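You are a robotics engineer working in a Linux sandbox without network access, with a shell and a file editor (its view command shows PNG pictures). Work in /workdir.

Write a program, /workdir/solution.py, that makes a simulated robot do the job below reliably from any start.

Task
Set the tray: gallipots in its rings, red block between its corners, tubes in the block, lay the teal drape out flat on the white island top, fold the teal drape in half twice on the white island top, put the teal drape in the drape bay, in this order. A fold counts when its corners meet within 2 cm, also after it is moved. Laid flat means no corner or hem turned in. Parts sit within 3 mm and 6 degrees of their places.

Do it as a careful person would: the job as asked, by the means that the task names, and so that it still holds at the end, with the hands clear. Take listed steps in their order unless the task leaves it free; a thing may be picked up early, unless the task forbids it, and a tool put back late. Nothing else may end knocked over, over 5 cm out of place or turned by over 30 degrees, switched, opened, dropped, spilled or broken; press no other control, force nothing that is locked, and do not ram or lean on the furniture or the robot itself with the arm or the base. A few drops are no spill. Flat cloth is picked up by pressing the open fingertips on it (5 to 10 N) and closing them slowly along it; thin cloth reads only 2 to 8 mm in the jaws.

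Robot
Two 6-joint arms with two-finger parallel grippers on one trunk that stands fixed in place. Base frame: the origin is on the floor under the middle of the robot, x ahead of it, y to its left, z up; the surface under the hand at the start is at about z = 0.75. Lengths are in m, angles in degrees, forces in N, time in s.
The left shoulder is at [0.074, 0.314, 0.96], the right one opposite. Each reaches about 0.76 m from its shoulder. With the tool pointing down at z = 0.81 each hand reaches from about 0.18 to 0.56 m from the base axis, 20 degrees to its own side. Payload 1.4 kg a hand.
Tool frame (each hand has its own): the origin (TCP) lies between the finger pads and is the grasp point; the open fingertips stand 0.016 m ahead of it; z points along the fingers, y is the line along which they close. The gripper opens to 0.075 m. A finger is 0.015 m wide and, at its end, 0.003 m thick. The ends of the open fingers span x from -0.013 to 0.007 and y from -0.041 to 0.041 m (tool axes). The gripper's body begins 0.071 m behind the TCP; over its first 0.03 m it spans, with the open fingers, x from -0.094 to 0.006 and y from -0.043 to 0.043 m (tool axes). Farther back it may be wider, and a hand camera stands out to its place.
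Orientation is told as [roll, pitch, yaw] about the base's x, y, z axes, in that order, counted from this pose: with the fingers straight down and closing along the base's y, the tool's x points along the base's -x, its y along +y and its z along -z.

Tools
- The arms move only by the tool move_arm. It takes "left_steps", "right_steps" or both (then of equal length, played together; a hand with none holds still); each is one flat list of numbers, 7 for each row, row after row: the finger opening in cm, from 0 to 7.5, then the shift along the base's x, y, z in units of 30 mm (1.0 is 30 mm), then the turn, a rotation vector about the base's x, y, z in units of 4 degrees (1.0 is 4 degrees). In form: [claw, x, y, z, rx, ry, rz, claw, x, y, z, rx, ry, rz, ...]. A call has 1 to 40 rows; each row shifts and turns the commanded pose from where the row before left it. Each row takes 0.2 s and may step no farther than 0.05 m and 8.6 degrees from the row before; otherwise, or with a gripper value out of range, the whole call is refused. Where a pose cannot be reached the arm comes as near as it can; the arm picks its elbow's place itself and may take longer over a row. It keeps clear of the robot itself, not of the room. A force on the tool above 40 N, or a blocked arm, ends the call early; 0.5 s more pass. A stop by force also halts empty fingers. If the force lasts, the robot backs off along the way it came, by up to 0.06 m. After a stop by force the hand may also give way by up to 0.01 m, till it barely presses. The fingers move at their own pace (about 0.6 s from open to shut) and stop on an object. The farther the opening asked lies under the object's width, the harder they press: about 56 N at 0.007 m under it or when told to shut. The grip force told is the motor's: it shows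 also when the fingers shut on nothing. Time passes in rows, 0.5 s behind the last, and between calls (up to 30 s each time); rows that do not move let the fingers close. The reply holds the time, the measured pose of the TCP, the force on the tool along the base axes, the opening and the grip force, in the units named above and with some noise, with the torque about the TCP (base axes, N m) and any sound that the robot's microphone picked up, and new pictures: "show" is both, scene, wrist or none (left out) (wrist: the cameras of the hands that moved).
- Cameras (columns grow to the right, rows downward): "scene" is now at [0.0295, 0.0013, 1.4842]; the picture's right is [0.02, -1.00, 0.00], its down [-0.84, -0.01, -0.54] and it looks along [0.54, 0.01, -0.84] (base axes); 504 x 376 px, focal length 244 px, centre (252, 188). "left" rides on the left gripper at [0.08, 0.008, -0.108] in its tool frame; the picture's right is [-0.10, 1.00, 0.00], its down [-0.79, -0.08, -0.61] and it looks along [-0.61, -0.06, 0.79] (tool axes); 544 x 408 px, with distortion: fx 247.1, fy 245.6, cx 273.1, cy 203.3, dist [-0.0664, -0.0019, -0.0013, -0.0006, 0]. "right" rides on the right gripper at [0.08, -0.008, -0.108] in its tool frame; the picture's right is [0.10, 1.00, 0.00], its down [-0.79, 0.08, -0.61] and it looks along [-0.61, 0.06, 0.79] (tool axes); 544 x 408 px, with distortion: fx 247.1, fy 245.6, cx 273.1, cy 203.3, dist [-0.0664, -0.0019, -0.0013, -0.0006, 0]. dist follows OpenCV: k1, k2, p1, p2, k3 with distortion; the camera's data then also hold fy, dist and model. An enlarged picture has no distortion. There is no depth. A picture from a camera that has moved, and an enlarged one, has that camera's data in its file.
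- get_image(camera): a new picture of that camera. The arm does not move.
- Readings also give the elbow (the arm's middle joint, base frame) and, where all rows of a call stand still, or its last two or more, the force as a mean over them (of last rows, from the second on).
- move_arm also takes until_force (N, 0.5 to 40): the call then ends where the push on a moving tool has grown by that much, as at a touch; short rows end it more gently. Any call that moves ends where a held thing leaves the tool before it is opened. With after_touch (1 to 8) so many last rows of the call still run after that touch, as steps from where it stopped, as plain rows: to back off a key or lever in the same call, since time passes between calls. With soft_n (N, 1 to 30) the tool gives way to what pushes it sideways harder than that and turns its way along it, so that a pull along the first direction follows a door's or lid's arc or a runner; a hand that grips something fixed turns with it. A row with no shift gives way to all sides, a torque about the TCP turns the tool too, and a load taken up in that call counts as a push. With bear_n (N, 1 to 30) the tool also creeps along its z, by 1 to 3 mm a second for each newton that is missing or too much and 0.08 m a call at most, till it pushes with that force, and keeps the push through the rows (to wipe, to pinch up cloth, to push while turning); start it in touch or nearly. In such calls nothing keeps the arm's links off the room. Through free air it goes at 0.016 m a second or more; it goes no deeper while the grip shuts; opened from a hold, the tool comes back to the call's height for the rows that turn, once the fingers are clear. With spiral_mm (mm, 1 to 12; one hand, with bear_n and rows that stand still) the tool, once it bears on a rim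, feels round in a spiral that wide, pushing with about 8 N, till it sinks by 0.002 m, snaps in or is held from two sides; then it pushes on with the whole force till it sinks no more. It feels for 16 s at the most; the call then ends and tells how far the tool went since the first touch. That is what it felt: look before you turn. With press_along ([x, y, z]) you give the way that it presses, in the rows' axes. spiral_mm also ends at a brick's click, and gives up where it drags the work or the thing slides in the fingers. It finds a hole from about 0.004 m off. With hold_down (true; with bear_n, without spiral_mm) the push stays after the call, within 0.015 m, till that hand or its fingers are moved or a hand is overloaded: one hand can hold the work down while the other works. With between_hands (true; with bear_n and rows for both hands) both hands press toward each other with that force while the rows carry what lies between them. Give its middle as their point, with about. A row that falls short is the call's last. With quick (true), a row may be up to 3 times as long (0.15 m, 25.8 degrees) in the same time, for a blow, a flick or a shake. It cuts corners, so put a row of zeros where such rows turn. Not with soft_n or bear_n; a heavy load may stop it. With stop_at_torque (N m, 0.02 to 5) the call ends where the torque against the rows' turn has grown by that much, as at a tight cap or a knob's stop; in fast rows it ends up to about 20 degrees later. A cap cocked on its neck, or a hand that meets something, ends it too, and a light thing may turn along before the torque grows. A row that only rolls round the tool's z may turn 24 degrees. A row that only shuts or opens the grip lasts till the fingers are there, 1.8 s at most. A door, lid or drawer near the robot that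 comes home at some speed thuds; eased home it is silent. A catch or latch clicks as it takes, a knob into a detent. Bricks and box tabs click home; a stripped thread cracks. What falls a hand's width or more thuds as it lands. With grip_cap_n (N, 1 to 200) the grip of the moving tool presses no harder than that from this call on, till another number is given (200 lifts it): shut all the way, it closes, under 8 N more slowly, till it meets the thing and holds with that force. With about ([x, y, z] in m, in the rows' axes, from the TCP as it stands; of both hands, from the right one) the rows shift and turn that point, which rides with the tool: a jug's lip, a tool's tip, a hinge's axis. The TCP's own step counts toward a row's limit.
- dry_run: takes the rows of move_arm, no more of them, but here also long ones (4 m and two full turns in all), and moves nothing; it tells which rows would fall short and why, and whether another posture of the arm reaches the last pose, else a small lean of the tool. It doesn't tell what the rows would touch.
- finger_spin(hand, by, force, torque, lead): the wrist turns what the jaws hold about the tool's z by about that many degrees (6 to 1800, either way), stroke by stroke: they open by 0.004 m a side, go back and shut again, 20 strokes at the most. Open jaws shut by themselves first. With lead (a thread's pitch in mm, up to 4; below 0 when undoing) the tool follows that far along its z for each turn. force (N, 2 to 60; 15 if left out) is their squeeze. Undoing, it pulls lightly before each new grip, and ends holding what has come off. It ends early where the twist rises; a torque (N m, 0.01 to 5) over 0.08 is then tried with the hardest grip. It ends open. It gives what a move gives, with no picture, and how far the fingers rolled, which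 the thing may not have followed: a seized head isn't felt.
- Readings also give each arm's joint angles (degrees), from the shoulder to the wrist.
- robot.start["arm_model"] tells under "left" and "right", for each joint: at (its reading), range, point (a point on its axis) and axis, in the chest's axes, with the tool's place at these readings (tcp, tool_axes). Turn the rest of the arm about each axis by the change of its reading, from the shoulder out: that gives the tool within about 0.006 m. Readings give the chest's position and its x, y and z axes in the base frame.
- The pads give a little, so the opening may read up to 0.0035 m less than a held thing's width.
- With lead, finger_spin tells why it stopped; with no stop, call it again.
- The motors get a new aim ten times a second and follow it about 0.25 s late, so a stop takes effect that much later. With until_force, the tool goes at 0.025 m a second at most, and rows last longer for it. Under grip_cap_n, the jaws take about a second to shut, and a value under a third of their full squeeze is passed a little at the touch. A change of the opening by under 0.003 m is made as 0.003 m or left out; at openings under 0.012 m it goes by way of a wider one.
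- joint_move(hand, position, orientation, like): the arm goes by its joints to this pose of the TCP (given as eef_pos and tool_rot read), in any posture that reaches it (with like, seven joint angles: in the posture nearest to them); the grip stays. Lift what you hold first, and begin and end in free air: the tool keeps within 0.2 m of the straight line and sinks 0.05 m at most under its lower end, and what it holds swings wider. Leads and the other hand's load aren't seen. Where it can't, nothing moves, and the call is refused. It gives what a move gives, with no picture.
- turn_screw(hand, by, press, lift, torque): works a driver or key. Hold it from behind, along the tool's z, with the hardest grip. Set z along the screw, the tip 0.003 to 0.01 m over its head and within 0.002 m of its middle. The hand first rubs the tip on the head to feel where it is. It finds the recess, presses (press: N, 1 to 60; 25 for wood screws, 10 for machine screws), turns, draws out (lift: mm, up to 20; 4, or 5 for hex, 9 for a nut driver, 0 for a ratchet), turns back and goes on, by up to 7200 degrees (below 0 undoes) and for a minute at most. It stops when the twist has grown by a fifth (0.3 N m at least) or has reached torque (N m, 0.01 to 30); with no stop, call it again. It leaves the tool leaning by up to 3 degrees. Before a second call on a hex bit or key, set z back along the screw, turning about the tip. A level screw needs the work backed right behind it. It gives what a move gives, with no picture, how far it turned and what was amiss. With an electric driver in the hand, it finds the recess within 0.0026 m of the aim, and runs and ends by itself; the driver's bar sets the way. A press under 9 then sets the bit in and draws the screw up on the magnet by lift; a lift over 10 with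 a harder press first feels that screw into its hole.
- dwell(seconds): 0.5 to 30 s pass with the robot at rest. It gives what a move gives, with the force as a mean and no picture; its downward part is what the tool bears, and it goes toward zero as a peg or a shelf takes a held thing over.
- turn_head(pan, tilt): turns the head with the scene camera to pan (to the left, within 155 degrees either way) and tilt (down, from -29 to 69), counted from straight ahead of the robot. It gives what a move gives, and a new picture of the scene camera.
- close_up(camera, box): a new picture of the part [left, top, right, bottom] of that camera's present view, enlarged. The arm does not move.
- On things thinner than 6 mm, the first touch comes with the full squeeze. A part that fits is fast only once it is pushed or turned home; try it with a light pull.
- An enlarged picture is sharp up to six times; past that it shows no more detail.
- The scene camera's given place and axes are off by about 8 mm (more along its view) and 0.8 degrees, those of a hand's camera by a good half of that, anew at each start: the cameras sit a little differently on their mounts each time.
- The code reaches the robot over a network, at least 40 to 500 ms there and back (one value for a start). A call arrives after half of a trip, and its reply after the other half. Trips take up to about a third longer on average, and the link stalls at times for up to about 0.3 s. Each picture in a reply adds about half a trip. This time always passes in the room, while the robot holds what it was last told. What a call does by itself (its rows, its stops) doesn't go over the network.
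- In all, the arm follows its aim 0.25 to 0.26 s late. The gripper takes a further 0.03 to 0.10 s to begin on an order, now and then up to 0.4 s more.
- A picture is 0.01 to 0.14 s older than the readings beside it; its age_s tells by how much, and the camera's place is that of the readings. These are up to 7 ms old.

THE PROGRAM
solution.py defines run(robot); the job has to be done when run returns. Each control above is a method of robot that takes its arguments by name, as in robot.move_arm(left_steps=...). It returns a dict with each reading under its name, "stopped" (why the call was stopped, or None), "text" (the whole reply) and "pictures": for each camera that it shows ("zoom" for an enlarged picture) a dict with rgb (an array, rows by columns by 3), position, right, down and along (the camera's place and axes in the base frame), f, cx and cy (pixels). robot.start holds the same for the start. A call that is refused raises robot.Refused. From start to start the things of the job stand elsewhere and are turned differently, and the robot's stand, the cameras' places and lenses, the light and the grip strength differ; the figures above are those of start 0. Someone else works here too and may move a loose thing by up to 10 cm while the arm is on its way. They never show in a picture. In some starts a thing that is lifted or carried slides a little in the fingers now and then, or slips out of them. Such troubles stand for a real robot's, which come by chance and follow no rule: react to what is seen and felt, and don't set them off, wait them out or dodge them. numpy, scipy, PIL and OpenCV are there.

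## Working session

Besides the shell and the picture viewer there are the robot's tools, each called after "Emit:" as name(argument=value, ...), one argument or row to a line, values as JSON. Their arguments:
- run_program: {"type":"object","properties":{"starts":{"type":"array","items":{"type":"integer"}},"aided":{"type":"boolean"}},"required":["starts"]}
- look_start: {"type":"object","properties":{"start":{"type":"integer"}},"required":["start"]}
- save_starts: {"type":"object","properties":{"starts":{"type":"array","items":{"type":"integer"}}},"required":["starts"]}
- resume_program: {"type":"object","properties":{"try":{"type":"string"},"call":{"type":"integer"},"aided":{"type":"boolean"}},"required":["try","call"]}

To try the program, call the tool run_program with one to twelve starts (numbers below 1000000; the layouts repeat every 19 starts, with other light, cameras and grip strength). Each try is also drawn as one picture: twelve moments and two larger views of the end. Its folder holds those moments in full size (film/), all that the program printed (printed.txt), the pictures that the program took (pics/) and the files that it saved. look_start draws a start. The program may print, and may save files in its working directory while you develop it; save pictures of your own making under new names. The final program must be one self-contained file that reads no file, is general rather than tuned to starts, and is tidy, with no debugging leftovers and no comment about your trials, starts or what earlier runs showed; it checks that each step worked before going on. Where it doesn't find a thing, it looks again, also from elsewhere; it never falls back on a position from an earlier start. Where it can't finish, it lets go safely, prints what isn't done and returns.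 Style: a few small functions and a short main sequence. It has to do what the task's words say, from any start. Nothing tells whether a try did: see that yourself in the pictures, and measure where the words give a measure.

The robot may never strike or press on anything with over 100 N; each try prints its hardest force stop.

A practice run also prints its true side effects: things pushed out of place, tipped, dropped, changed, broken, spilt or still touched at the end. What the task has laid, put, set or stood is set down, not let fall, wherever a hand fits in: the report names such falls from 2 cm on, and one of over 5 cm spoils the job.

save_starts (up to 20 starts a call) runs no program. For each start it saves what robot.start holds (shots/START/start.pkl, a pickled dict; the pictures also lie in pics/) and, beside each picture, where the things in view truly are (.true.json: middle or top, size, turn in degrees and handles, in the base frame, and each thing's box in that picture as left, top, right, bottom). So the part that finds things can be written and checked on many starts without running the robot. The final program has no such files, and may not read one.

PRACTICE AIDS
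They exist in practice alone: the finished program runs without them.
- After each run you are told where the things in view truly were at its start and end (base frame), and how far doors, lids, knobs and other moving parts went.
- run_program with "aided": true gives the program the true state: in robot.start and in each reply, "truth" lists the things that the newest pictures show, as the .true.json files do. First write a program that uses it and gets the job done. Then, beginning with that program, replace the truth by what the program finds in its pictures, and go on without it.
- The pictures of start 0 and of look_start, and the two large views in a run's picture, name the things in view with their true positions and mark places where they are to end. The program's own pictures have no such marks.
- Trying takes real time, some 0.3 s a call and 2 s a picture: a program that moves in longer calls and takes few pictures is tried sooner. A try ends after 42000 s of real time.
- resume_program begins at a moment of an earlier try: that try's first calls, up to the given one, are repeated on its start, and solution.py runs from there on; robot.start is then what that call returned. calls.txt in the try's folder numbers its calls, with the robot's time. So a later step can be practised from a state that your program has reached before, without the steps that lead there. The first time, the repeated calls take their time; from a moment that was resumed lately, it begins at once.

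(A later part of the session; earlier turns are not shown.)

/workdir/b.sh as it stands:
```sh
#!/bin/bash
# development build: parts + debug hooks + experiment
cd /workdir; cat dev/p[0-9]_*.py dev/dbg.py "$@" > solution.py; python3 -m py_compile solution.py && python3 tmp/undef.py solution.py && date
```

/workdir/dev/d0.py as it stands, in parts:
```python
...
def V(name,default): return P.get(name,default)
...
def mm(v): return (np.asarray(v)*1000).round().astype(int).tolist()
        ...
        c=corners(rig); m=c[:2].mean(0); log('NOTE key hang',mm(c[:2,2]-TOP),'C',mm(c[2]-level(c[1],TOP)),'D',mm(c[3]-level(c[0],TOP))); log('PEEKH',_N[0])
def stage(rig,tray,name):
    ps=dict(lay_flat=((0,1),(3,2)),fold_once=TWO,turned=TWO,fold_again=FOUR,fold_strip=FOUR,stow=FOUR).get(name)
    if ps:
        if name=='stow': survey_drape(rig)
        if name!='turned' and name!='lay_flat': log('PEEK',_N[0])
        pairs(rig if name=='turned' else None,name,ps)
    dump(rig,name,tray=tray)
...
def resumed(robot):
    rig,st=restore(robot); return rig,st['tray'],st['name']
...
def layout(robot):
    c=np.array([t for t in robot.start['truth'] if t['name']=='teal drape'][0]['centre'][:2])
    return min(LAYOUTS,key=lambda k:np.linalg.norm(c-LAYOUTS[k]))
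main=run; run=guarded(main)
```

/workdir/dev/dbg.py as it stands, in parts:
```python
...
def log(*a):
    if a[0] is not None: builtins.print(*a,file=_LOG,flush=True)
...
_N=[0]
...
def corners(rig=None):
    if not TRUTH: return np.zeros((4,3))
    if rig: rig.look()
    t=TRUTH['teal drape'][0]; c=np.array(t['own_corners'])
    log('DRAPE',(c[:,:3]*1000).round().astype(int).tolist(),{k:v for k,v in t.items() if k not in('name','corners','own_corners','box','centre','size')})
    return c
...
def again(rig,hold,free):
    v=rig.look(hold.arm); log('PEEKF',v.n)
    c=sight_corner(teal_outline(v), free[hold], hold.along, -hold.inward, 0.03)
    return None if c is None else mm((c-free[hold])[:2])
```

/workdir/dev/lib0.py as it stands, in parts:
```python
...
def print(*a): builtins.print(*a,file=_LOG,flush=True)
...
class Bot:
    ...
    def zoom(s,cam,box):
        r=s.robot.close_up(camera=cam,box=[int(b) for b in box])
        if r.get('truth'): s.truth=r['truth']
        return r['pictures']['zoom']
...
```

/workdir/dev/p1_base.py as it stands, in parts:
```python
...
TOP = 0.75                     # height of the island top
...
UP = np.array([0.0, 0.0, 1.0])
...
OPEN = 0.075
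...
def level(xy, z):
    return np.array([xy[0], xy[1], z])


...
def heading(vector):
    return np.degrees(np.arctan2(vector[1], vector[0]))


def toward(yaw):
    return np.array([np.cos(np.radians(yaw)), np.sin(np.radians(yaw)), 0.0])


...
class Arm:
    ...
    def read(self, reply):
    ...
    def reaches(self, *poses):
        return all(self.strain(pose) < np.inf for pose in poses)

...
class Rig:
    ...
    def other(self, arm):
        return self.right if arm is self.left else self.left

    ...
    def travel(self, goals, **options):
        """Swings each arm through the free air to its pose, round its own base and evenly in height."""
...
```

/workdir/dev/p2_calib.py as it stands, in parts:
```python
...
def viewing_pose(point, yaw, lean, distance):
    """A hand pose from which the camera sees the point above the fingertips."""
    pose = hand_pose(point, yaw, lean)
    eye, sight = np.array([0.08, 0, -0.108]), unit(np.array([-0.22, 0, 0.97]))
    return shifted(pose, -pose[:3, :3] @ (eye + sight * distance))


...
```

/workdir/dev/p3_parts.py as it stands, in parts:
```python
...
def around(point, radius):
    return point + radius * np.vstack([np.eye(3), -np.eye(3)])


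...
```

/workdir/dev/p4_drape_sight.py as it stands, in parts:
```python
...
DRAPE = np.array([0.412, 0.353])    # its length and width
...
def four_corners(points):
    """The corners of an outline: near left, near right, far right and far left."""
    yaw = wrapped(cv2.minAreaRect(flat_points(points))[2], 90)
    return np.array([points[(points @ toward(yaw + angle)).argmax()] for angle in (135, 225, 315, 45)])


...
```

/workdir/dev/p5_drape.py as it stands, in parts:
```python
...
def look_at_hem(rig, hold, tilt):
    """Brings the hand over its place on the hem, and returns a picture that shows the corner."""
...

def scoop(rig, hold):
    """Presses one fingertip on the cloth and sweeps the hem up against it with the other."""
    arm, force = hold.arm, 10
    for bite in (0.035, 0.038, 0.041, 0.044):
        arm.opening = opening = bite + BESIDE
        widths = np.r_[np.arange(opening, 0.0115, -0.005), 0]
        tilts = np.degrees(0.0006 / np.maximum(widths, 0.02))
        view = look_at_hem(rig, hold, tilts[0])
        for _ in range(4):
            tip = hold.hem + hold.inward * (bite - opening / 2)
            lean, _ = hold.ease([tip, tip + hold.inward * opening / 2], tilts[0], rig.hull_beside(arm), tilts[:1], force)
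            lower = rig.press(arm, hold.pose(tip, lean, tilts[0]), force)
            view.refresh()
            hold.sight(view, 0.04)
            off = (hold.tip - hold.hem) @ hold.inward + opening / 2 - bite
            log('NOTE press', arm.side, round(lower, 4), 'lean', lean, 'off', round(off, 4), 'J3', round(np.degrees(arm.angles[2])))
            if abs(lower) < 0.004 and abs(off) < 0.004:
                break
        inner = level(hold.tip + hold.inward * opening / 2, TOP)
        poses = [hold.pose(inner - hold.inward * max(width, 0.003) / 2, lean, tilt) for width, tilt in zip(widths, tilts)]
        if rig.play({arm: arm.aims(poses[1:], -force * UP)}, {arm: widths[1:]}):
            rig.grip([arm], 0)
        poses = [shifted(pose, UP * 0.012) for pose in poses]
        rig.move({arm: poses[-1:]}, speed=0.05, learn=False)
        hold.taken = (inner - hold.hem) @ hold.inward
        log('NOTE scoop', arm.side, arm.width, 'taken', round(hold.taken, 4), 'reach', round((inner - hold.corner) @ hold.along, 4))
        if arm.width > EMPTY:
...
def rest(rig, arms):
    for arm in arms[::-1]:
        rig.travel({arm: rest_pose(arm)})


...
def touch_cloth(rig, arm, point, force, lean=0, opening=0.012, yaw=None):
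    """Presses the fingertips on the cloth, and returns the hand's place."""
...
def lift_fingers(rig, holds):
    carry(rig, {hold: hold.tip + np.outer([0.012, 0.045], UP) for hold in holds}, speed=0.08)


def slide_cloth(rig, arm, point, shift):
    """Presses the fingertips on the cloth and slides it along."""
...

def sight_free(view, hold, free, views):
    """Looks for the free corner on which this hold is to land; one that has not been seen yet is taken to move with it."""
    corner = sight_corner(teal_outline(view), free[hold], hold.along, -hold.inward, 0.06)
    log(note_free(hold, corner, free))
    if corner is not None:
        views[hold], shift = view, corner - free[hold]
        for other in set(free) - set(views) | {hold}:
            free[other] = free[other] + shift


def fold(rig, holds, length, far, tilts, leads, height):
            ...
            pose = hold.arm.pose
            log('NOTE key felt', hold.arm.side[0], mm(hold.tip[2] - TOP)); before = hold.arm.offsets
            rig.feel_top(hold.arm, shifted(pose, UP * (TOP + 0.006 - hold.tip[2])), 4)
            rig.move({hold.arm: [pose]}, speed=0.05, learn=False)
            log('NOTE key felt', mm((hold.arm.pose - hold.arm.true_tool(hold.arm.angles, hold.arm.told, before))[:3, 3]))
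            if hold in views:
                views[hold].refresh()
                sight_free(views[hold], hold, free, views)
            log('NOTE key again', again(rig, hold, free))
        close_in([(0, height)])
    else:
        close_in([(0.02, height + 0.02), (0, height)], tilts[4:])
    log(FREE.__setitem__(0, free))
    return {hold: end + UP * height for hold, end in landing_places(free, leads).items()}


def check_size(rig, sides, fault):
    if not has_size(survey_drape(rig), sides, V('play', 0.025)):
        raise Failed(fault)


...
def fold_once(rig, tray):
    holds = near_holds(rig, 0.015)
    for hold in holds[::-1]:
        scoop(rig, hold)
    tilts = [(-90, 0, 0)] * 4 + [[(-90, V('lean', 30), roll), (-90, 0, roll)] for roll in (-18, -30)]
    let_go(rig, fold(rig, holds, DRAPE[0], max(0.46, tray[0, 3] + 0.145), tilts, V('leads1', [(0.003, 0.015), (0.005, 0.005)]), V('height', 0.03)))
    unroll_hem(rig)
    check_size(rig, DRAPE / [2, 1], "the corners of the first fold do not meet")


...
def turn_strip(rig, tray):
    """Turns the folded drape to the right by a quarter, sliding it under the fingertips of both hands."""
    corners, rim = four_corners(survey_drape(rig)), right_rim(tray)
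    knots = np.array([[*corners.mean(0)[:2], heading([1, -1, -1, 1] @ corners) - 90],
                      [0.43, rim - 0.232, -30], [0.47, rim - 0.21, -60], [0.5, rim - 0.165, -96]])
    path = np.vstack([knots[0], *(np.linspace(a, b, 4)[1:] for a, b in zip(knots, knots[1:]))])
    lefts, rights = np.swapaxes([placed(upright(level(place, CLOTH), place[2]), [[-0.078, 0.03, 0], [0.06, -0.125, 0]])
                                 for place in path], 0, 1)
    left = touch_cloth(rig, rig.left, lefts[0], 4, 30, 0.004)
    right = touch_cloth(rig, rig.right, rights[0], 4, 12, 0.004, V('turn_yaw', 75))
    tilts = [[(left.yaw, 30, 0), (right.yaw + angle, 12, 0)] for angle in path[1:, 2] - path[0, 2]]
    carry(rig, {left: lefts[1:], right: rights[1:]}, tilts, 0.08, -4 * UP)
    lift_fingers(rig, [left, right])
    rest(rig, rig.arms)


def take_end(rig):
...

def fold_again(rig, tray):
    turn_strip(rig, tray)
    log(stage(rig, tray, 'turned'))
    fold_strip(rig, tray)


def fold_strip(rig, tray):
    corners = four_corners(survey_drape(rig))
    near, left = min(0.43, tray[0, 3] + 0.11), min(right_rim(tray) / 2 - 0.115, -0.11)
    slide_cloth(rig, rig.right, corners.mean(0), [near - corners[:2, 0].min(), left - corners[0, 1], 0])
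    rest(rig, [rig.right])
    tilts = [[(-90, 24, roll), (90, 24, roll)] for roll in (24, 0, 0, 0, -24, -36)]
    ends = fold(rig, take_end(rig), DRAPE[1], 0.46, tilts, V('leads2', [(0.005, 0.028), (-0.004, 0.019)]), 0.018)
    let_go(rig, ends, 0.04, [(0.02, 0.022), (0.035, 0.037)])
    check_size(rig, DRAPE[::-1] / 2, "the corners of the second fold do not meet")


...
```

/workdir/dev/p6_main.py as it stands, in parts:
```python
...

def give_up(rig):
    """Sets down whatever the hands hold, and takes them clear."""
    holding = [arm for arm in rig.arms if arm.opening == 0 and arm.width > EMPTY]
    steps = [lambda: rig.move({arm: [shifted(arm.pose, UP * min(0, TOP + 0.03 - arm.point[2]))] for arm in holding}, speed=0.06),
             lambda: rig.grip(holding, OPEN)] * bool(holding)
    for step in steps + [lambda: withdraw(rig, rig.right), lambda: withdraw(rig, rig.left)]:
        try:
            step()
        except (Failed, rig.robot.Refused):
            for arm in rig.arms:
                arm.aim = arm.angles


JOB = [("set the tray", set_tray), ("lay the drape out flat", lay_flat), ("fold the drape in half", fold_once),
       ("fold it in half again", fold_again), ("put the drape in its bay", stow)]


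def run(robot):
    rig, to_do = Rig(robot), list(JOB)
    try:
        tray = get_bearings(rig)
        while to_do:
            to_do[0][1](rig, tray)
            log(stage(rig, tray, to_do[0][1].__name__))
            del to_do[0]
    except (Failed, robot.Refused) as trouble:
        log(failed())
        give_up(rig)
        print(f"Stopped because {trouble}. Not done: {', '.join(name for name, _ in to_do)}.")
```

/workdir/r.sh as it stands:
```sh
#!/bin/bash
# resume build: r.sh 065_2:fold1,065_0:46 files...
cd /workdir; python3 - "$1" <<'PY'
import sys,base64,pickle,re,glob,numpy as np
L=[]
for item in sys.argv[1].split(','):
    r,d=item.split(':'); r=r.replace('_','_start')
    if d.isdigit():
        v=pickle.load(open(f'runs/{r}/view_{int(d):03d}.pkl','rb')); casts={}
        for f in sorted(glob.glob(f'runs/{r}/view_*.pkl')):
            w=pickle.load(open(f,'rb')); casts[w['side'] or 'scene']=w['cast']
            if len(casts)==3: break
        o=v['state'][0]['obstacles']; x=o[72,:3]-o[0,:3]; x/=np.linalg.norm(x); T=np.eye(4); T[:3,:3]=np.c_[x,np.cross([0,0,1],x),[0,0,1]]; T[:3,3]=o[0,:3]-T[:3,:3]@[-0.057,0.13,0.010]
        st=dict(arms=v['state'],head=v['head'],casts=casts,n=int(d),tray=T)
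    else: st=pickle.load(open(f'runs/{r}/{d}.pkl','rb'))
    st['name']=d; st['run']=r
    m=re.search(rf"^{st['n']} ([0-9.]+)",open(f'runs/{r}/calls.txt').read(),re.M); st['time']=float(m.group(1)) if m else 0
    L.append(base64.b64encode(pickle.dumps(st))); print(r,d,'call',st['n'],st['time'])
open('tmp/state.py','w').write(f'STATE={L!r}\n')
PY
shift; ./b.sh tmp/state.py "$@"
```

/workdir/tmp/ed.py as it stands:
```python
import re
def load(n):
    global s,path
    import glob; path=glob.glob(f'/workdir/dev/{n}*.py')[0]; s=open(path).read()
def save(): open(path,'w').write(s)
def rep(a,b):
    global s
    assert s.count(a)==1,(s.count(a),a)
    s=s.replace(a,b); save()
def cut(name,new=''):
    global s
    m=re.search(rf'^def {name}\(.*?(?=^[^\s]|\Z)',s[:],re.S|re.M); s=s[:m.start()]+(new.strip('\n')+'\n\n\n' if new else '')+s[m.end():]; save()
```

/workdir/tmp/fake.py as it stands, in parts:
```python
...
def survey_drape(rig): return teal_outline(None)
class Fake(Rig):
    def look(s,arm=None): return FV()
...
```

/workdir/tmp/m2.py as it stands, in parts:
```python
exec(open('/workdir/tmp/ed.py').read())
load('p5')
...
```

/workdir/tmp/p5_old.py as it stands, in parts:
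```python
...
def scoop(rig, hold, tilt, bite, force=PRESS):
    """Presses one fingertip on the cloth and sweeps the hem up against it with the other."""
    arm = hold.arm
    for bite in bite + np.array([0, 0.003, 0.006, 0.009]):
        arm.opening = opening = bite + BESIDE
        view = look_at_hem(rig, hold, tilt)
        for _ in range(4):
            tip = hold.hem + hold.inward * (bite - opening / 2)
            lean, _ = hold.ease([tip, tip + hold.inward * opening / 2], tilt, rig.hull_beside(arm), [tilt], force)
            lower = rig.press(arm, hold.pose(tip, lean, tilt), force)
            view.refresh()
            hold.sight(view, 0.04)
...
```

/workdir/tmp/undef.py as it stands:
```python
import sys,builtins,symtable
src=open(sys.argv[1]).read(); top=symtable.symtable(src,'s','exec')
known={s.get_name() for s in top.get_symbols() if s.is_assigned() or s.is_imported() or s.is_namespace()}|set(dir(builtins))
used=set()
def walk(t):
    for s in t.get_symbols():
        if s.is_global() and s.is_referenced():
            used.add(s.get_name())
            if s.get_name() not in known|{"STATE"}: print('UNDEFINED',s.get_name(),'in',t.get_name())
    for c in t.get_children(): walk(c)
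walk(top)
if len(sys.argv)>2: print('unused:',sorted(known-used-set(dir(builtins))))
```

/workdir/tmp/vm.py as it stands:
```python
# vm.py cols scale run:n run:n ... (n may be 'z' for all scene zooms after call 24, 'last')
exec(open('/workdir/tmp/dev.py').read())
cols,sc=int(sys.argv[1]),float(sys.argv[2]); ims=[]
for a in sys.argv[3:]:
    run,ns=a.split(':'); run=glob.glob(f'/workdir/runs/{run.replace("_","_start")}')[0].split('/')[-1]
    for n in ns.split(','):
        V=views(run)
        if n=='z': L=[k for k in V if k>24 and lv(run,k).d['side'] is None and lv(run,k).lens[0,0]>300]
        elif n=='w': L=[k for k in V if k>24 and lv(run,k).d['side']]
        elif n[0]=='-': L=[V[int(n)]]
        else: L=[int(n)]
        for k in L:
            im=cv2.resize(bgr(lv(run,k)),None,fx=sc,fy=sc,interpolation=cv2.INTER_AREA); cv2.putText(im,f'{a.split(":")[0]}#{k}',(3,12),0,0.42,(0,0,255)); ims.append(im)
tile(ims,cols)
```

```bash
cd /workdir && cat > dev/e44.py <<'PY'
def inspect(rig,c,yaws=(0,60)):
    for yaw in yaws:
        p=next(p for p in (viewing_pose(level(c,TOP+0.01),yaw,lean,0.17) for lean in (20,10,0,-10,-20,30,40)) if rig.right.reaches(p))
        rig.right.opening=OPEN; rig.travel({rig.right:p}); log('PEEK',rig.zoom(around(level(c,TOP+0.01),0.045),rig.right).n); corners()
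@guarded
def run(robot):
    rig,tray,name=resumed(robot)
    for ang,side in ((240,0.0),(270,0.01),(225,0)):
        c=four_corners(survey_drape(rig))[1]; inspect(rig,c+[0.012,0.012,0],(20,))
        way=toward(ang); c=c+np.cross(UP,way)*side
        hold=touch_cloth(rig,rig.left,c-way*0.25,14)
        slide_cloth(rig,rig.right,c-way*0.045,way*0.08)
        lift_fingers(rig,[hold]); rest(rig,rig.arms)
    c=four_corners(survey_drape(rig))[1]; inspect(rig,c+[0.012,0.012,0],(20,))
PY
grep -m2 -E "^PEEK " runs/099_start25/log.txt runs/100_start43/log.txt;  ./r.sh 101_65:52 dev/d0.py dev/e44.py
```

```text
runs/099_start25/log.txt:PEEK 49
runs/099_start25/log.txt:PEEK 57
runs/100_start43/log.txt:PEEK 250
runs/100_start43/log.txt:PEEK 258
101_start65 52 call 52 121.0
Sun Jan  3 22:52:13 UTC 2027
```

Emit:
resume_program(
  try="101_start65",
  call=52,
  aided=true,
)

```text
start 65: the program ran to its end; ended at 253 s after 57 calls; force stops 0; side effects: none; picture: runs/103_start65/film.png
truly, at the start (base frame, m): steel gallipot middle [0.248, 0.361, 0.765], turned -91.0 degrees; steel gallipot middle [0.371, 0.371, 0.765], turned -70.0 degrees; red tube block middle [0.494, 0.393, 0.764], turned -120.0 degrees; flushing tube middle [0.58, 0.377, 0.794], turned -67.0 degrees; flushing tube middle [0.621, 0.395, 0.794], turned -67.0 degrees; teal drape middle [0.418, -0.247, 0.756], its own corners [[0.322, -0.099, 0.751], [0.283, -0.45, 0.751], [0.492, -0.375, 0.751], [0.533, -0.041, 0.751]], 48% lying open; white island top top [0.475, -0.165, 0.75], turned -90.0 degrees; drape bay top [0.486, 0.18, 0.754], turned -90.0 degrees; transfer tray middle [0.428, 0.18, 0.76], turned -90.0 degrees; island labels drawer middle [0.36, 0.115, 0.617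], slid to 0.0 (shut 0.0, open 0.361); white tube stand middle [0.6, 0.386, 0.763], turned -67.0 degrees
truly, at the end (base frame, m): steel gallipot middle [0.248, 0.361, 0.765], turned -91.0 degrees; steel gallipot middle [0.371, 0.371, 0.765], turned -70.0 degrees; red tube block middle [0.494, 0.393, 0.764], turned -120.0 degrees; flushing tube middle [0.58, 0.377, 0.794], turned -67.0 degrees; flushing tube middle [0.621, 0.395, 0.794], turned -67.0 degrees; teal drape middle [0.418, -0.25, 0.752], its own corners [[0.197, -0.107, 0.75], [0.256, -0.408, 0.759], [0.605, -0.422, 0.751], [0.612, -0.066, 0.751]], 89% lying open; white island top top [0.475, -0.165, 0.75], turned -90.0 degrees; drape bay top [0.486, 0.18, 0.754], turned -90.0 degrees; island denuding drawer middle [0.36, -0.495, 0.617], slid to 0.0 (shut 0.0, open 0.361); island blocks drawer middle [0.352, -0.495, 0.428], slid to 0.0 (shut 0.0, open 0.361)
truly, parts that move: island labels drawer slides from 0 (shut) to 361 (open) mm: 0 at the start, 0 to 0 on the way, 0 at the end; island denuding drawer slides from 0 (shut) to 361 (open) mm: 0 at the start, 0 to 0 on the way, 0 at the end; yellow carry incubator lid turns from 0 (shut) to 95 (open) degrees: -0 at the start, -0 to -0 on the way, -0 at the end; island blocks drawer slides from 0 (shut) to 361 (open) mm: 0 at the start, 0 to 0 on the way, 0 at the end; island fourth cable flap turns from 0 (shut) to 95 (open) degrees: -0 at the start, -0 to -0 on the way, -0 at the end; island tissue drawer slides from 0 (shut) to 361 (open) mm: 0 at the start, 0 to 0 on the way, 0 at the end
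```

```bash
cd /workdir; grep -E "NOTE|PEEK|DRAPE" runs/103_start65/log.txt | cut -c1-170; sed -n 10,24p runs/103_start65/log.txt | cut -c1-170; python3 tmp/vm.py 4 0.7 103_65:$(grep -E "^PEEK" runs/103_start65/log.txt | awk '{print $2}' | paste -sd,),z
```

```text
PEEK 59
DRAPE [[265, 9, 751], [303, -321, 771], [680, -345, 751], [682, 10, 751]] {'top_z': 0.771, 'lies_open': 0.99}
PEEK 76
DRAPE [[233, -37, 751], [281, -355, 766], [654, -359, 751], [649, -3, 751]] {'top_z': 0.766, 'lies_open': 0.96}
PEEK 92
DRAPE [[234, -46, 751], [267, -370, 759], [649, -378, 751], [629, -22, 751]] {'top_z': 0.767, 'lies_open': 0.95}
PEEK 109
DRAPE [[197, -107, 750], [256, -408, 759], [605, -422, 751], [612, -66, 751]] {'top_z': 0.767, 'lies_open': 0.89}
#60 move_arm t=135.1 | l n=27 at [ 0.415  -0.0992  0.8091] err [-2.2 -1.6  2. ][ 0.  -0.1 -0.2  0.3 -0.8  0.2] F[-6.4  7.8 -0.7] w=0.0119 g=0.0 
#61 move_arm t=136.4 | l n=2 at [ 0.4167 -0.097   0.7803] err [-0.4  0.6  1. ][ 0.1  0.2 -0.6  0.8  0.2 -0.1] F[-3.8  2.1  1.2] w=0.0119 g=0.1 
#62 move_arm t=138.6 | l n=7 at [ 0.4165 -0.0952  0.7637] err [-0.5  2.3 -3.5][-0.1  0.2  0.4 -0.1  0.1 -0.1] F[ 2.2 -4.8 16.3] w=0.0119 g=0.0 
#63 move_arm t=140.4 | r n=5 at [ 0.3182 -0.2783  0.8089] err [0.3 0.5 0.9][ 0.1 -0.4  0.2 -0.1  0.   0.2] F[-3.9 -2.3  0.5] w=0.0125 g=0.0 
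#64 move_arm t=141.7 | r n=2 at [ 0.3164 -0.2796  0.7793] err [-1.5 -0.8 -0.7][-0.  -0.2  0.5 -0.4  0.2  0. ] F[-2.2  0.5  1.4] w=0.0125 g=0.0 
#65 move_arm t=143.9 | r n=7 at [ 0.317  -0.2779  0.7655] err [-0.9  0.9 -2.5][ 0.   0.4  0.2 -0.5 -0.3 -0.1] F[ 0.3 -1.   5.9] w=0.0125 g=0.1 
#66 move_arm t=147.2 | r n=12 at [ 0.2964 -0.3347  0.7684] err [17.9 12.3  1.2][ 0.8 -0.2 -1.3 -1.3 -3.7  1.2] F[3.6 6.6 6.2] w=0.0119 g=0.0 
#67 move_arm t=149.3 | r n=6 at [ 0.2903 -0.3496  0.7696] err [20.6 15.4  2.7][ 0.8 -0.9 -1.4 -0.9 -5.4  0.8] F[1.7 6.4 9.4] w=0.0119 g=0.2 
#68 move_arm t=150.5 | r n=2 at [ 0.2891 -0.345   0.7685] err [12.8  5.9  1.3][ 0.4 -0.5 -0.7 -1.2 -2.2  0.4] F[6.6 2.7 6.9] w=0.0122 g=0.1 
#69 move_arm t=152.2 | r n=4 at [ 0.2915 -0.3434  0.8132] err [ 3.3  1.1 -0.4][-0.2  0.1 -0.2 -0.4 -0.8  0.1] F[ 0.   0.1 -2.4] w=0.0125 g=0.1 
#70 move_arm t=154.1 | l n=5 at [ 0.4095 -0.103   0.8029] err [-2.1  5.  -6.7][-0.1  0.2  0.9  0.  -0.  -0.3] F[ 1.  -0.9 -2.8] w=0.0119 g=0.1 
#71 move_arm t=157.0 | r n=10 at [ 0.17   -0.5307  0.94  ] err [ 0.  -0.7 -0. ][ 0.3  0.6 -0.6  0.5  0.7  0.4] F[-0.7  1.8 -3.3] w=0.0125 g=0.1 
#72 move_arm t=163.3 | l n=27 at [0.1687 0.5304 0.9414] err [-1.3  0.4  1.4][-0.1 -0.9  0.5 -0.5  0.3 -0. ] F[3.  3.1 1.2] w=0.0119 g=0.0 
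#73 turn_head t=164.6 {'pan': -6, 'tilt': 58}
#74 close_up t=None {'camera': 'scene', 'box': [218, 148, 357, 251]}
```

View /workdir/tmp/m.png

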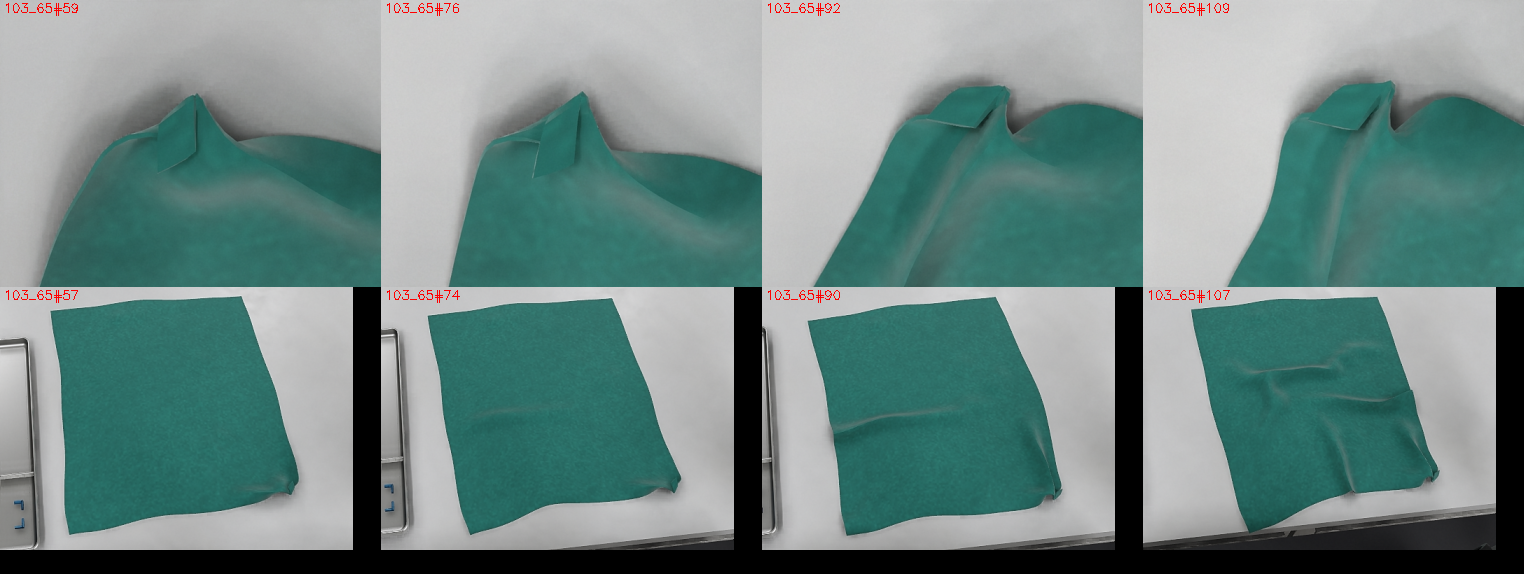

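```bash
cd /workdir && cat > tmp/k3.py <<'PY'
import glob,re,ast,sys,numpy as np
R=[]
for d in sorted(sum((glob.glob(f'/workdir/runs/{a}*') for a in sys.argv[1:]),[])):
    try: L=open(d+'/log.txt').read().split('\n')
    except: continue
    try:
        i=min(k for k,l in enumerate(L) if l.startswith('DUMP lay_flat')); dr=lambda k:np.array(ast.literal_eval(L[k][6:L[k].index(']]')+2]))
        r=min(k for k in range(i,len(L)) if L[k].startswith('NOTE release')); p=min(k for k in range(r,len(L)) if L[k].startswith('DRAPE'))
        s=[L[max(k for k in range(r) if L[k].startswith('NOTE scoop '+w))].split() for w in ('left','right')]
    except ValueError: continue
    post=dr(p); pre=dr(r-1); rel=ast.literal_eval(L[r][13:]); T='\n'.join(L)
    t=re.findall(r'NOTE turned (\[\[.*\]\])',T); e=re.findall(r'NOTE fold_again (\[\[.*\]\])',T); ag=[l[15:] for l in L[i:r] if 'key again' in l] or ['','']
    t=np.array(eval(t[0])) if t else np.zeros((2,3),int); e=np.array(eval(e[0])) if e else np.zeros((3,3),int); e=[e[0],e[1]-e[2]]
    print(d.split('/')[-1].replace('start',''),'LIP' if 'key lip' in T else '   ',*[f"| {rel[k][2]} tip{rel[k][0]} {ag[k]} pre{(pre[k]-pre[3-k]).tolist()} post{(post[k]-post[3-k]).tolist()} t{t[k].tolist()} e{e[k][:2].tolist()}".replace(', ',',') for k in (0,1)])
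PY
python3 tmp/k3.py 099 100 101
```

```text
099_20     | [33,14] tip[-35,-19,25]  pre[-36,-9,23] post[0,-3,20] t[-2,-2,19] e[-3,-13] | [33,14] tip[-31,20,20]  pre[-33,7,20] post[6,7,16] t[6,-5,17] e[5,-7]
099_21     | [34,12] tip[-42,-15,27]  pre[-43,-8,25] post[2,3,16] t[3,-3,17] e[6,-9] | [32,14] tip[-33,19,27]  pre[-36,8,29] post[12,9,10] t[7,-10,12] e[3,-12]
099_23     | [33,13] tip[-43,-15,27]  pre[-43,-9,23] post[3,2,15] t[3,-4,14] e[3,-8] | [33,14] tip[-34,20,25]  pre[-36,8,24] post[7,7,15] t[4,-6,15] e[4,8]
099_26     | [34,14] tip[-39,-18,23]  pre[-39,-6,20] post[0,-1,17] t[1,-5,15] e[-1,-11] | [34,13] tip[-27,18,24]  pre[-27,6,27] post[9,8,13] t[7,-9,13] e[10,3]
099_28     | [34,13] tip[-39,-17,23]  pre[-39,-8,21] post[-2,-2,16] t[-2,1,16] e[-4,-8] | [33,14] tip[-29,19,20]  pre[-30,7,21] post[4,8,16] t[5,-3,16] e[-3,-17]
099_29     | [33,13] tip[-43,-15,26]  pre[-45,-9,22] post[2,2,12] t[3,-4,10] e[1,-7] | [33,12] tip[-35,19,25]  pre[-36,7,28] post[10,10,14] t[8,-8,14] e[-1,-16]
099_30     | [34,13] tip[-39,-16,23]  pre[-39,-6,22] post[-1,-3,22] t[-2,-1,22] e[-1,-12] | [33,14] tip[-30,19,21]  pre[-33,5,22] post[-1,4,19] t[3,-3,15] e[4,-7]
099_33     | [34,12] tip[-42,-15,29]  pre[-45,-8,24] post[4,-5,13] t[-3,-6,11] e[-1,-9] | [33,16] tip[-38,24,26]  pre[-39,10,26] post[9,11,13] t[8,-6,14] e[4,3]
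099_34     | [32,14] tip[-35,-18,23]  pre[-36,-11,18] post[-4,-5,20] t[-4,3,21] e[-3,-11] | [33,14] tip[-30,19,20]  pre[-32,7,21] post[2,6,17] t[4,-4,15] e[9,3]
099_35 LIP | [34,13] tip[-40,-18,28]  pre[-46,-8,24] post[-53,-31,31] t[-1,-14,17] e[-6,-18] | [33,15] tip[-34,20,27]  pre[-36,8,25] post[8,12,14] t[9,-8,13] e[6,-7]
099_36     | [34,14] tip[-39,-17,22]  pre[-40,-4,19] post[-7,-2,19] t[-2,4,19] e[1,-8] | [34,13] tip[-30,20,22]  pre[-31,8,25] post[2,9,16] t[8,-2,16] e[2,1]
100_37     | [33,13] tip[-41,-16,29]  pre[-43,-9,26] post[5,4,18] t[5,-8,15] e[7,-11] | [32,13] tip[-32,19,26]  pre[-33,8,28] post[18,9,3] t[8,-18,4] e[5,-12]
100_38     | [36,15] tip[-44,-17,29]  pre[-47,-7,26] post[-1,0,17] t[2,-1,16] e[1,-7] | [35,13] tip[-34,20,28]  pre[-38,9,26] post[3,11,19] t[10,-2,19] e[2,-7]
100_41     | [33,14] tip[-39,-18,29]  pre[-53,-7,24] post[-3,-2,18] t[0,2,19] e[5,-5] | [32,14] tip[-33,19,26]  pre[-39,10,26] post[3,10,15] t[9,-2,15] e[1,-5]
100_46 LIP | [35,14] tip[-44,-17,25]  pre[-48,-7,20] post[-50,-25,37] t[-5,-6,17] e[-3,-15] | [33,14] tip[-33,19,29]  pre[-34,7,29] post[10,9,12] t[6,-9,11] e[3,-10]
100_47     | [34,17] tip[-44,-21,28]  pre[-45,-12,23] post[-1,1,13] t[3,-1,12] e[2,-5] | [32,14] tip[-30,17,30]  pre[-33,9,31] post[4,9,9] t[6,-4,11] e[-2,-11]
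100_51     | [35,15] tip[-45,-18,28]  pre[-48,-10,24] post[4,-3,19] t[-1,-8,16] e[-5,-13] | [33,14] tip[-32,19,27]  pre[-32,7,30] post[4,3,15] t[1,-3,15] e[6,-2]
100_52     | [34,10] tip[-43,-13,26]  pre[-46,-8,22] post[-2,-3,17] t[-2,-1,14] e[0,-5] | [34,15] tip[-33,19,29]  pre[-35,7,30] post[2,5,11] t[4,-2,10] e[1,2]
100_54     | [34,12] tip[-43,-15,27]  pre[-46,-9,23] post[-44,-33,37] t[1,-11,15] e[-4,-15] | [33,14] tip[-33,20,26]  pre[-34,7,23] post[9,12,16] t[10,-7,16] e[1,-9]
100_55 LIP | [34,16] tip[-44,-16,29]  pre[-47,-6,23] post[-51,-25,40] t[-16,14,24] e[-2,-8] | [33,15] tip[-32,22,28]  pre[-33,10,30] post[9,9,12] t[8,-8,12] e[2,-8]
101_57 LIP | [35,13] tip[-49,-16,27]  pre[-52,-8,24] post[-60,-29,31] t[-11,7,17] e[-7,-5] | [32,16] tip[-41,24,24]  pre[-43,13,22] post[6,13,14] t[9,-5,13] e[16,0]
101_58 LIP | [33,13] tip[-47,-19,30] [-2,4] pre[-47,-11,26] post[-50,-23,42] t[-8,6,25] e[-4,-10] | [33,14] tip[-39,19,26] [5,1] pre[-46,7,27] post[-1,9,17] t[7,1,17] e[14,3]
101_59     | [33,11] tip[-48,-13,25]  pre[-50,-7,23] post[-5,-3,25] t[-1,2,23] e[1,-8] | [32,12] tip[-36,18,28]  pre[-38,5,30] post[8,5,11] t[3,-8,11] e[8,0]
101_61     | [33,13] tip[-45,-17,30]  pre[-46,-8,28] post[-25,-19,45] t[2,-2,18] e[3,-12] | [33,13] tip[-39,19,26]  pre[-40,7,26] post[8,9,12] t[8,-7,12] e[7,1]
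101_62 LIP | [32,15] tip[-44,-18,26] [1,3] pre[-48,-9,23] post[-61,-17,34] t[-4,-1,16] e[-1,-6] | [32,14] tip[-38,18,29] [-2,-3] pre[-37,12,25] post[-3,15,21] t[15,4,20] e[1,7]
101_63 LIP | [34,15] tip[-48,-18,26]  pre[-53,-7,20] post[-58,-28,34] t[-9,0,14] e[0,0] | [33,15] tip[-36,21,26]  pre[-38,8,26] post[4,8,11] t[7,-3,11] e[0,0]
101_64     | [35,18] tip[-50,-20,28] [-1,4] pre[-52,-11,23] post[-7,-2,18] t[-1,6,18] e[0,-2] | [33,13] tip[-37,17,29] [5,0] pre[-43,6,30] post[1,8,10] t[7,0,11] e[4,4]
101_66     | [34,13] tip[-49,-16,26] [1,-2] pre[-51,-6,24] post[-16,4,18] t[5,11,13] e[4,3] | [33,16] tip[-38,20,27] [6,1] pre[-44,4,29] post[-1,7,11] t[4,3,14] e[2,2]
101_67     | [35,16] tip[-49,-19,29]  pre[-50,-10,23] post[0,-3,12] t[-1,-2,10] e[-2,-3] | [34,14] tip[-39,18,27]  pre[-41,7,30] post[-1,7,13] t[5,2,14] e[1,0]
101_68 LIP | [33,15] tip[-47,-18,29] [-3,7] pre[-47,-14,26] post[-43,-25,43] t[-10,-15,13] e[-10,-16] | [33,13] tip[-38,17,25] [7,0] pre[-49,3,25] post[0,3,12] t[2,1,13] e[12,3]
```

```bash
cd /workdir && cat > tmp/k4.py <<'PY'
import glob,re,ast,sys,numpy as np
R=[]
for d in sorted(sum((glob.glob(f'/workdir/runs/{a}*') for a in sys.argv[1:]),[])):
    try: L=open(d+'/log.txt').read().split('\n')
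    except: continue
    h=[i for i,l in enumerate(L) if 'key hang' in l]
    if not h: continue
    try:
        i=h[0]; dr=lambda k:np.array(ast.literal_eval(L[k][6:L[k].index(']]')+2]))
        r=min(k for k in range(i,len(L)) if L[k].startswith('NOTE release')); p=min(k for k in range(r,len(L)) if L[k].startswith('DRAPE'))
        s=max(k for k in range(i) if L[k].startswith('NOTE scoop right'))
    except ValueError: continue
    post=dr(p); pre=dr(r-1); rel=ast.literal_eval(L[r][13:]); H=dr(i-1); ten=[]
    for l in L[s:r]:
        e=re.findall(r'err \[(.*?)\]',l)
        if len(e)==2: ten.append(round(float(e[1].split()[1])-float(e[0].split()[1])))
    R.append((pre[1,2]-rel[1][0][2],d.split('/')[-1].replace('start',''),rel[1][2],'ten',ten[:4],'span',H[0,1]-H[1,1],pre[0,1]-pre[1,1],'post',post[2,0]-post[1,0],post[1,2],'far',post[3,1]-post[2,1],re.findall(r'lean \d+ off \S+ J3 \d+','\n'.join(L[:s]))[-1], re.findall(r'err \[.*?\]',L[s-2])))
for r in sorted(R)[::-1][:16]+sorted(R)[5:45:5]: print(*r)
PY
python3 tmp/k4.py 09 10
```

```text
9 100_38 [33, 14] ten [1, 2, 5, 2] span 348 353 post 414 751 far 353 lean 0 off -0.0025 J3 135 ['err [-9.3  2.7 -0.9]']
9 095_33 [32, 19] ten [2, 4, 7, 7] span 346 352 post 410 752 far 357 lean 0 off -0.0026 J3 112 ['err [-7.6  4.  -1.7]']
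9 094_0 [33, 16] ten [0, 5, 3, 4] span 340 352 post 414 751 far 357 lean 0 off -0.002 J3 135 ['err [-8.   1.7 -1.1]']
8 101_62 [31, 14] ten [-1, 2, 2, 4] span 347 353 post 412 752 far 356 lean 0 off -0.0036 J3 143 ['err [-6.9  3.1 -1.7]']
8 100_52 [32, 17] ten [1, 3, 6, 6] span 349 352 post 411 751 far 356 lean 0 off -0.0031 J3 112 ['err [-8.2  2.4 -1.3]']
7 101_65 [33, 17] ten [3, 2, 4, 3] span 348 350 post 377 771 far 355 lean 0 off -0.002 J3 130 ['err [-7.7  1.8 -0.8]']
7 096_20 [31, 16] ten [0, 0, 2, 1] span 345 347 post 392 752 far 357 lean 0 off -0.0039 J3 137 ['err [-7.4  0.6 -1.8]']
6 098_30 [31, 15] ten [0, 3, 6, 7] span 347 354 post 411 759 far 355 lean 0 off -0.0036 J3 128 ['err [-6.3  0.7 -1.2]']
5 100_43 [32, 14] ten [3, 0, 1, 0] span 344 353 post 379 758 far 355 lean 0 off -0.0028 J3 143 ['err [-5.1  1.7 -1.3]']
5 099_33 [34, 18] ten [-1, 2, 7, 5] span 353 357 post 413 751 far 356 lean 0 off -0.0012 J3 112 ['err [-7.2  1.4 -1.5]']
5 099_25 [31, 16] ten [3, 4, 5, 0] span 343 348 post 378 765 far 356 lean 0 off -0.0037 J3 141 ['err [-6.9  0.7 -1.7]']
5 098_33 [33, 17] ten [-2, 3, 8, 7] span 353 357 post 413 751 far 356 lean 0 off -0.0023 J3 113 ['err [-7.3  2.  -1.7]']
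5 097_33 [34, 17] ten [0, 2, 4, 4] span 348 353 post 414 751 far 356 lean 0 off -0.0011 J3 112 ['err [-7.   1.7 -1.5]']
5 094_1 [32, 17] ten [0, 3, 1, 2] span 345 353 post 410 754 far 356 lean 0 off -0.0034 J3 139 ['err [-7.3  1.4 -1.7]']
4 101_61 [34, 17] ten [0, 3, 6, 5] span 351 358 post 414 751 far 356 lean 0 off -0.0009 J3 101 ['err [-8.  -0.7 -0.9]']
4 101_57 [35, 11] ten [2, 0, 3, 2] span 345 354 post 411 751 far 357 lean 0 off -0.0003 J3 134 ['err [-8.3  2.4 -1.3]']
-1 095_29 [34, 17] ten [2, -1, 3, 3] span 349 349 post 415 751 far 357 lean 0 off -0.0012 J3 80 ['err [-10.2  -1.1  -1.6]']
-1 098_29 [35, 17] ten [0, 1, 4, 3] span 351 353 post 415 751 far 356 lean 0 off 0.0001 J3 84 ['err [-9.6 -1.  -1.8]']
1 095_20 [31, 15] ten [2, 2, 2, 1] span 345 352 post 413 751 far 356 lean 0 off -0.0038 J3 138 ['err [-7.8  2.1 -1.7]']
1 098_36 [33, 16] ten [3, 3, 2, 3] span 353 358 post 413 751 far 355 lean 0 off -0.0024 J3 129 ['err [-6.9  0.8 -0.7]']
1 101_63 [33, 14] ten [0, 1, 0, -1] span 348 351 post 415 751 far 357 lean 0 off -0.0024 J3 142 ['err [-6.8  1.1 -1.3]']
2 096_30 [35, 13] ten [1, 0, 1, 2] span 348 357 post 413 751 far 355 lean 0 off -0.0004 J3 128 ['err [-7.1  1.  -1. ]']
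2 098_21 [33, 16] ten [0, 2, -1, 1] span 346 353 post 413 751 far 357 lean 0 off -0.0019 J3 128 ['err [-6.1  0.6 -0.8]']
2 099_35 [33, 15] ten [1, 4, 2, -2] span 342 355 post 414 751 far 355 lean 0 off -0.002 J3 132 ['err [-8.6  3.7 -1.5]']
```

```bash
cd /workdir && python3 - <<'PY'
exec(open('tmp/ed.py').read())
load('p5')
rep("for bite in (0.035, 0.038, 0.041, 0.044):","for bite in bite + np.array([0, 0.003, 0.006, 0.009]):")
rep("def scoop(rig, hold):","def scoop(rig, hold, bite):")
rep('"""Presses one fingertip on the cloth and sweeps the hem up against it with the other."""','"""Presses one fingertip on the cloth, so far from the hem, and sweeps the hem up against it with the other."""')
rep("        view = look_at_hem(rig, hold, tilts[0])\n","        view, aim = look_at_hem(rig, hold, tilts[0]), bite + 0.0015\n")
rep("tip = hold.hem + hold.inward * (bite - opening / 2)","tip = hold.hem + hold.inward * (aim - opening / 2)")
rep('''            if abs(lower) < 0.004 and abs(off) < 0.004:
                break
''','''            if abs(lower) < 0.004 and abs(off) < 0.002:
                break
            aim -= np.clip(off, -0.003, 0.003) * (abs(lower) < 0.004)
''')
rep('''        scoop(rig, hold)
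    high =''','''        scoop(rig, hold, 0.0365)
    high =''')
rep('''        scoop(rig, hold)
    tilts =''','''        scoop(rig, hold, V('bite', 0.0335))
    tilts =''')
rep("V('leads1', [(0.003, 0.015), (0.005, 0.005)])","V('leads1', [(0.003, 0.008), (0.001, 0.002)])")
rep("V('height', 0.03)","V('height', 0.027)")
rep("V('leads2', [(0.005, 0.028), (-0.004, 0.019)])","V('leads2', [(0.008, 0.028), (-0.004, 0.014)])")
rep("def sight_free(view, hold, free, views):","def sight_free(view, hold, free, views, doubt=0.06):")
rep("hold.along, -hold.inward, 0.06)","hold.along, -hold.inward, doubt)")
rep("            log('NOTE key again', again(rig, hold, free))\n","            log(None); was = free[hold]\n            sight_free(rig.look(hold.arm), hold, free, views, 0.016)\n            log('NOTE key again', mm((free[hold] - was)[:2])); log('PEEKF', _N[0])\n")
rep('''    knots = np.array([[*corners.mean(0)[:2], heading([1, -1, -1, 1] @ corners) - 90],
                      [0.43, rim - 0.232, -30], [0.47, rim - 0.21, -60], [0.5, rim - 0.165, -96]])
''','''    turned = heading(max([[1, -1, -1, 1], [-1, -1, 1, 1]] @ corners, key=np.linalg.norm)) - 90
    knots = np.array([[*corners.mean(0)[:2], turned], [0.43, rim - 0.232, -30], [0.47, rim - 0.21, -60], [0.5, rim - 0.165, -96]])
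    knots = knots[[True, *(knots[1:3, 2] < turned), True]]
''')
cut('fold_again')
rep("def fold_strip(rig, tray):\n    corners = four_corners(survey_drape(rig))\n","def fold_again(rig, tray):\n    corners = four_corners(survey_drape(rig))\n")
rep('''    lift_fingers(rig, [left, right])
    rest(rig, rig.arms)
''','''    lift_fingers(rig, [left, right])
    rest(rig, rig.arms)
    check_size(rig, DRAPE[::-1] / [1, 2], "the first fold came apart as the drape was turned")
''')
load('p6')
rep('''       ("fold it in half again", fold_again), ("put the drape in its bay", stow)]
''','''       ("turn it for the second fold", turn_strip), ("fold it in half again", fold_again), ("put the drape in its bay", stow)]


def attempt(rig, tray, step):
    """Takes a step, and begins it anew with clear hands if something gets away."""
    for _ in range(2):
        try:
            return step(rig, tray)
        except Slipped:
            log('NOTE key RETRY', sys.exc_info()[1])
            clear_hands(rig)
    return step(rig, tray)
''')
rep("to_do[0][1](rig, tray)\n","attempt(rig, tray, to_do[0][1])\n")
rep("def give_up(rig):","def clear_hands(rig):"); rep("        give_up(rig)\n","        clear_hands(rig)\n")
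PY
sed -i "s/^def stage(rig,tray,name):/def stage(rig,tray,name):\n    name='turned' if name=='turn_strip' else name/; s/pairs(rig if name=='turned' else None,name,ps)/pairs(None,name,ps)/; s/if name!='turned' and name!='lay_flat'/if name!='lay_flat'/" dev/dbg.py
cat > dev/e43.py <<'PY'
JOB[0]=('x',set_tubes); P['play']=0.04
@guarded
def run(robot):
    if layout(robot)%2: P.update(bite=0.0365,leads1=[(0.003, 0.005), (0.001, -0.001)])
    log('NOTE key V',len(P)); main(robot)
PY
./b.sh dev/d0.py dev/e43.py
```

```text
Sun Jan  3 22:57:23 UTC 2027
```

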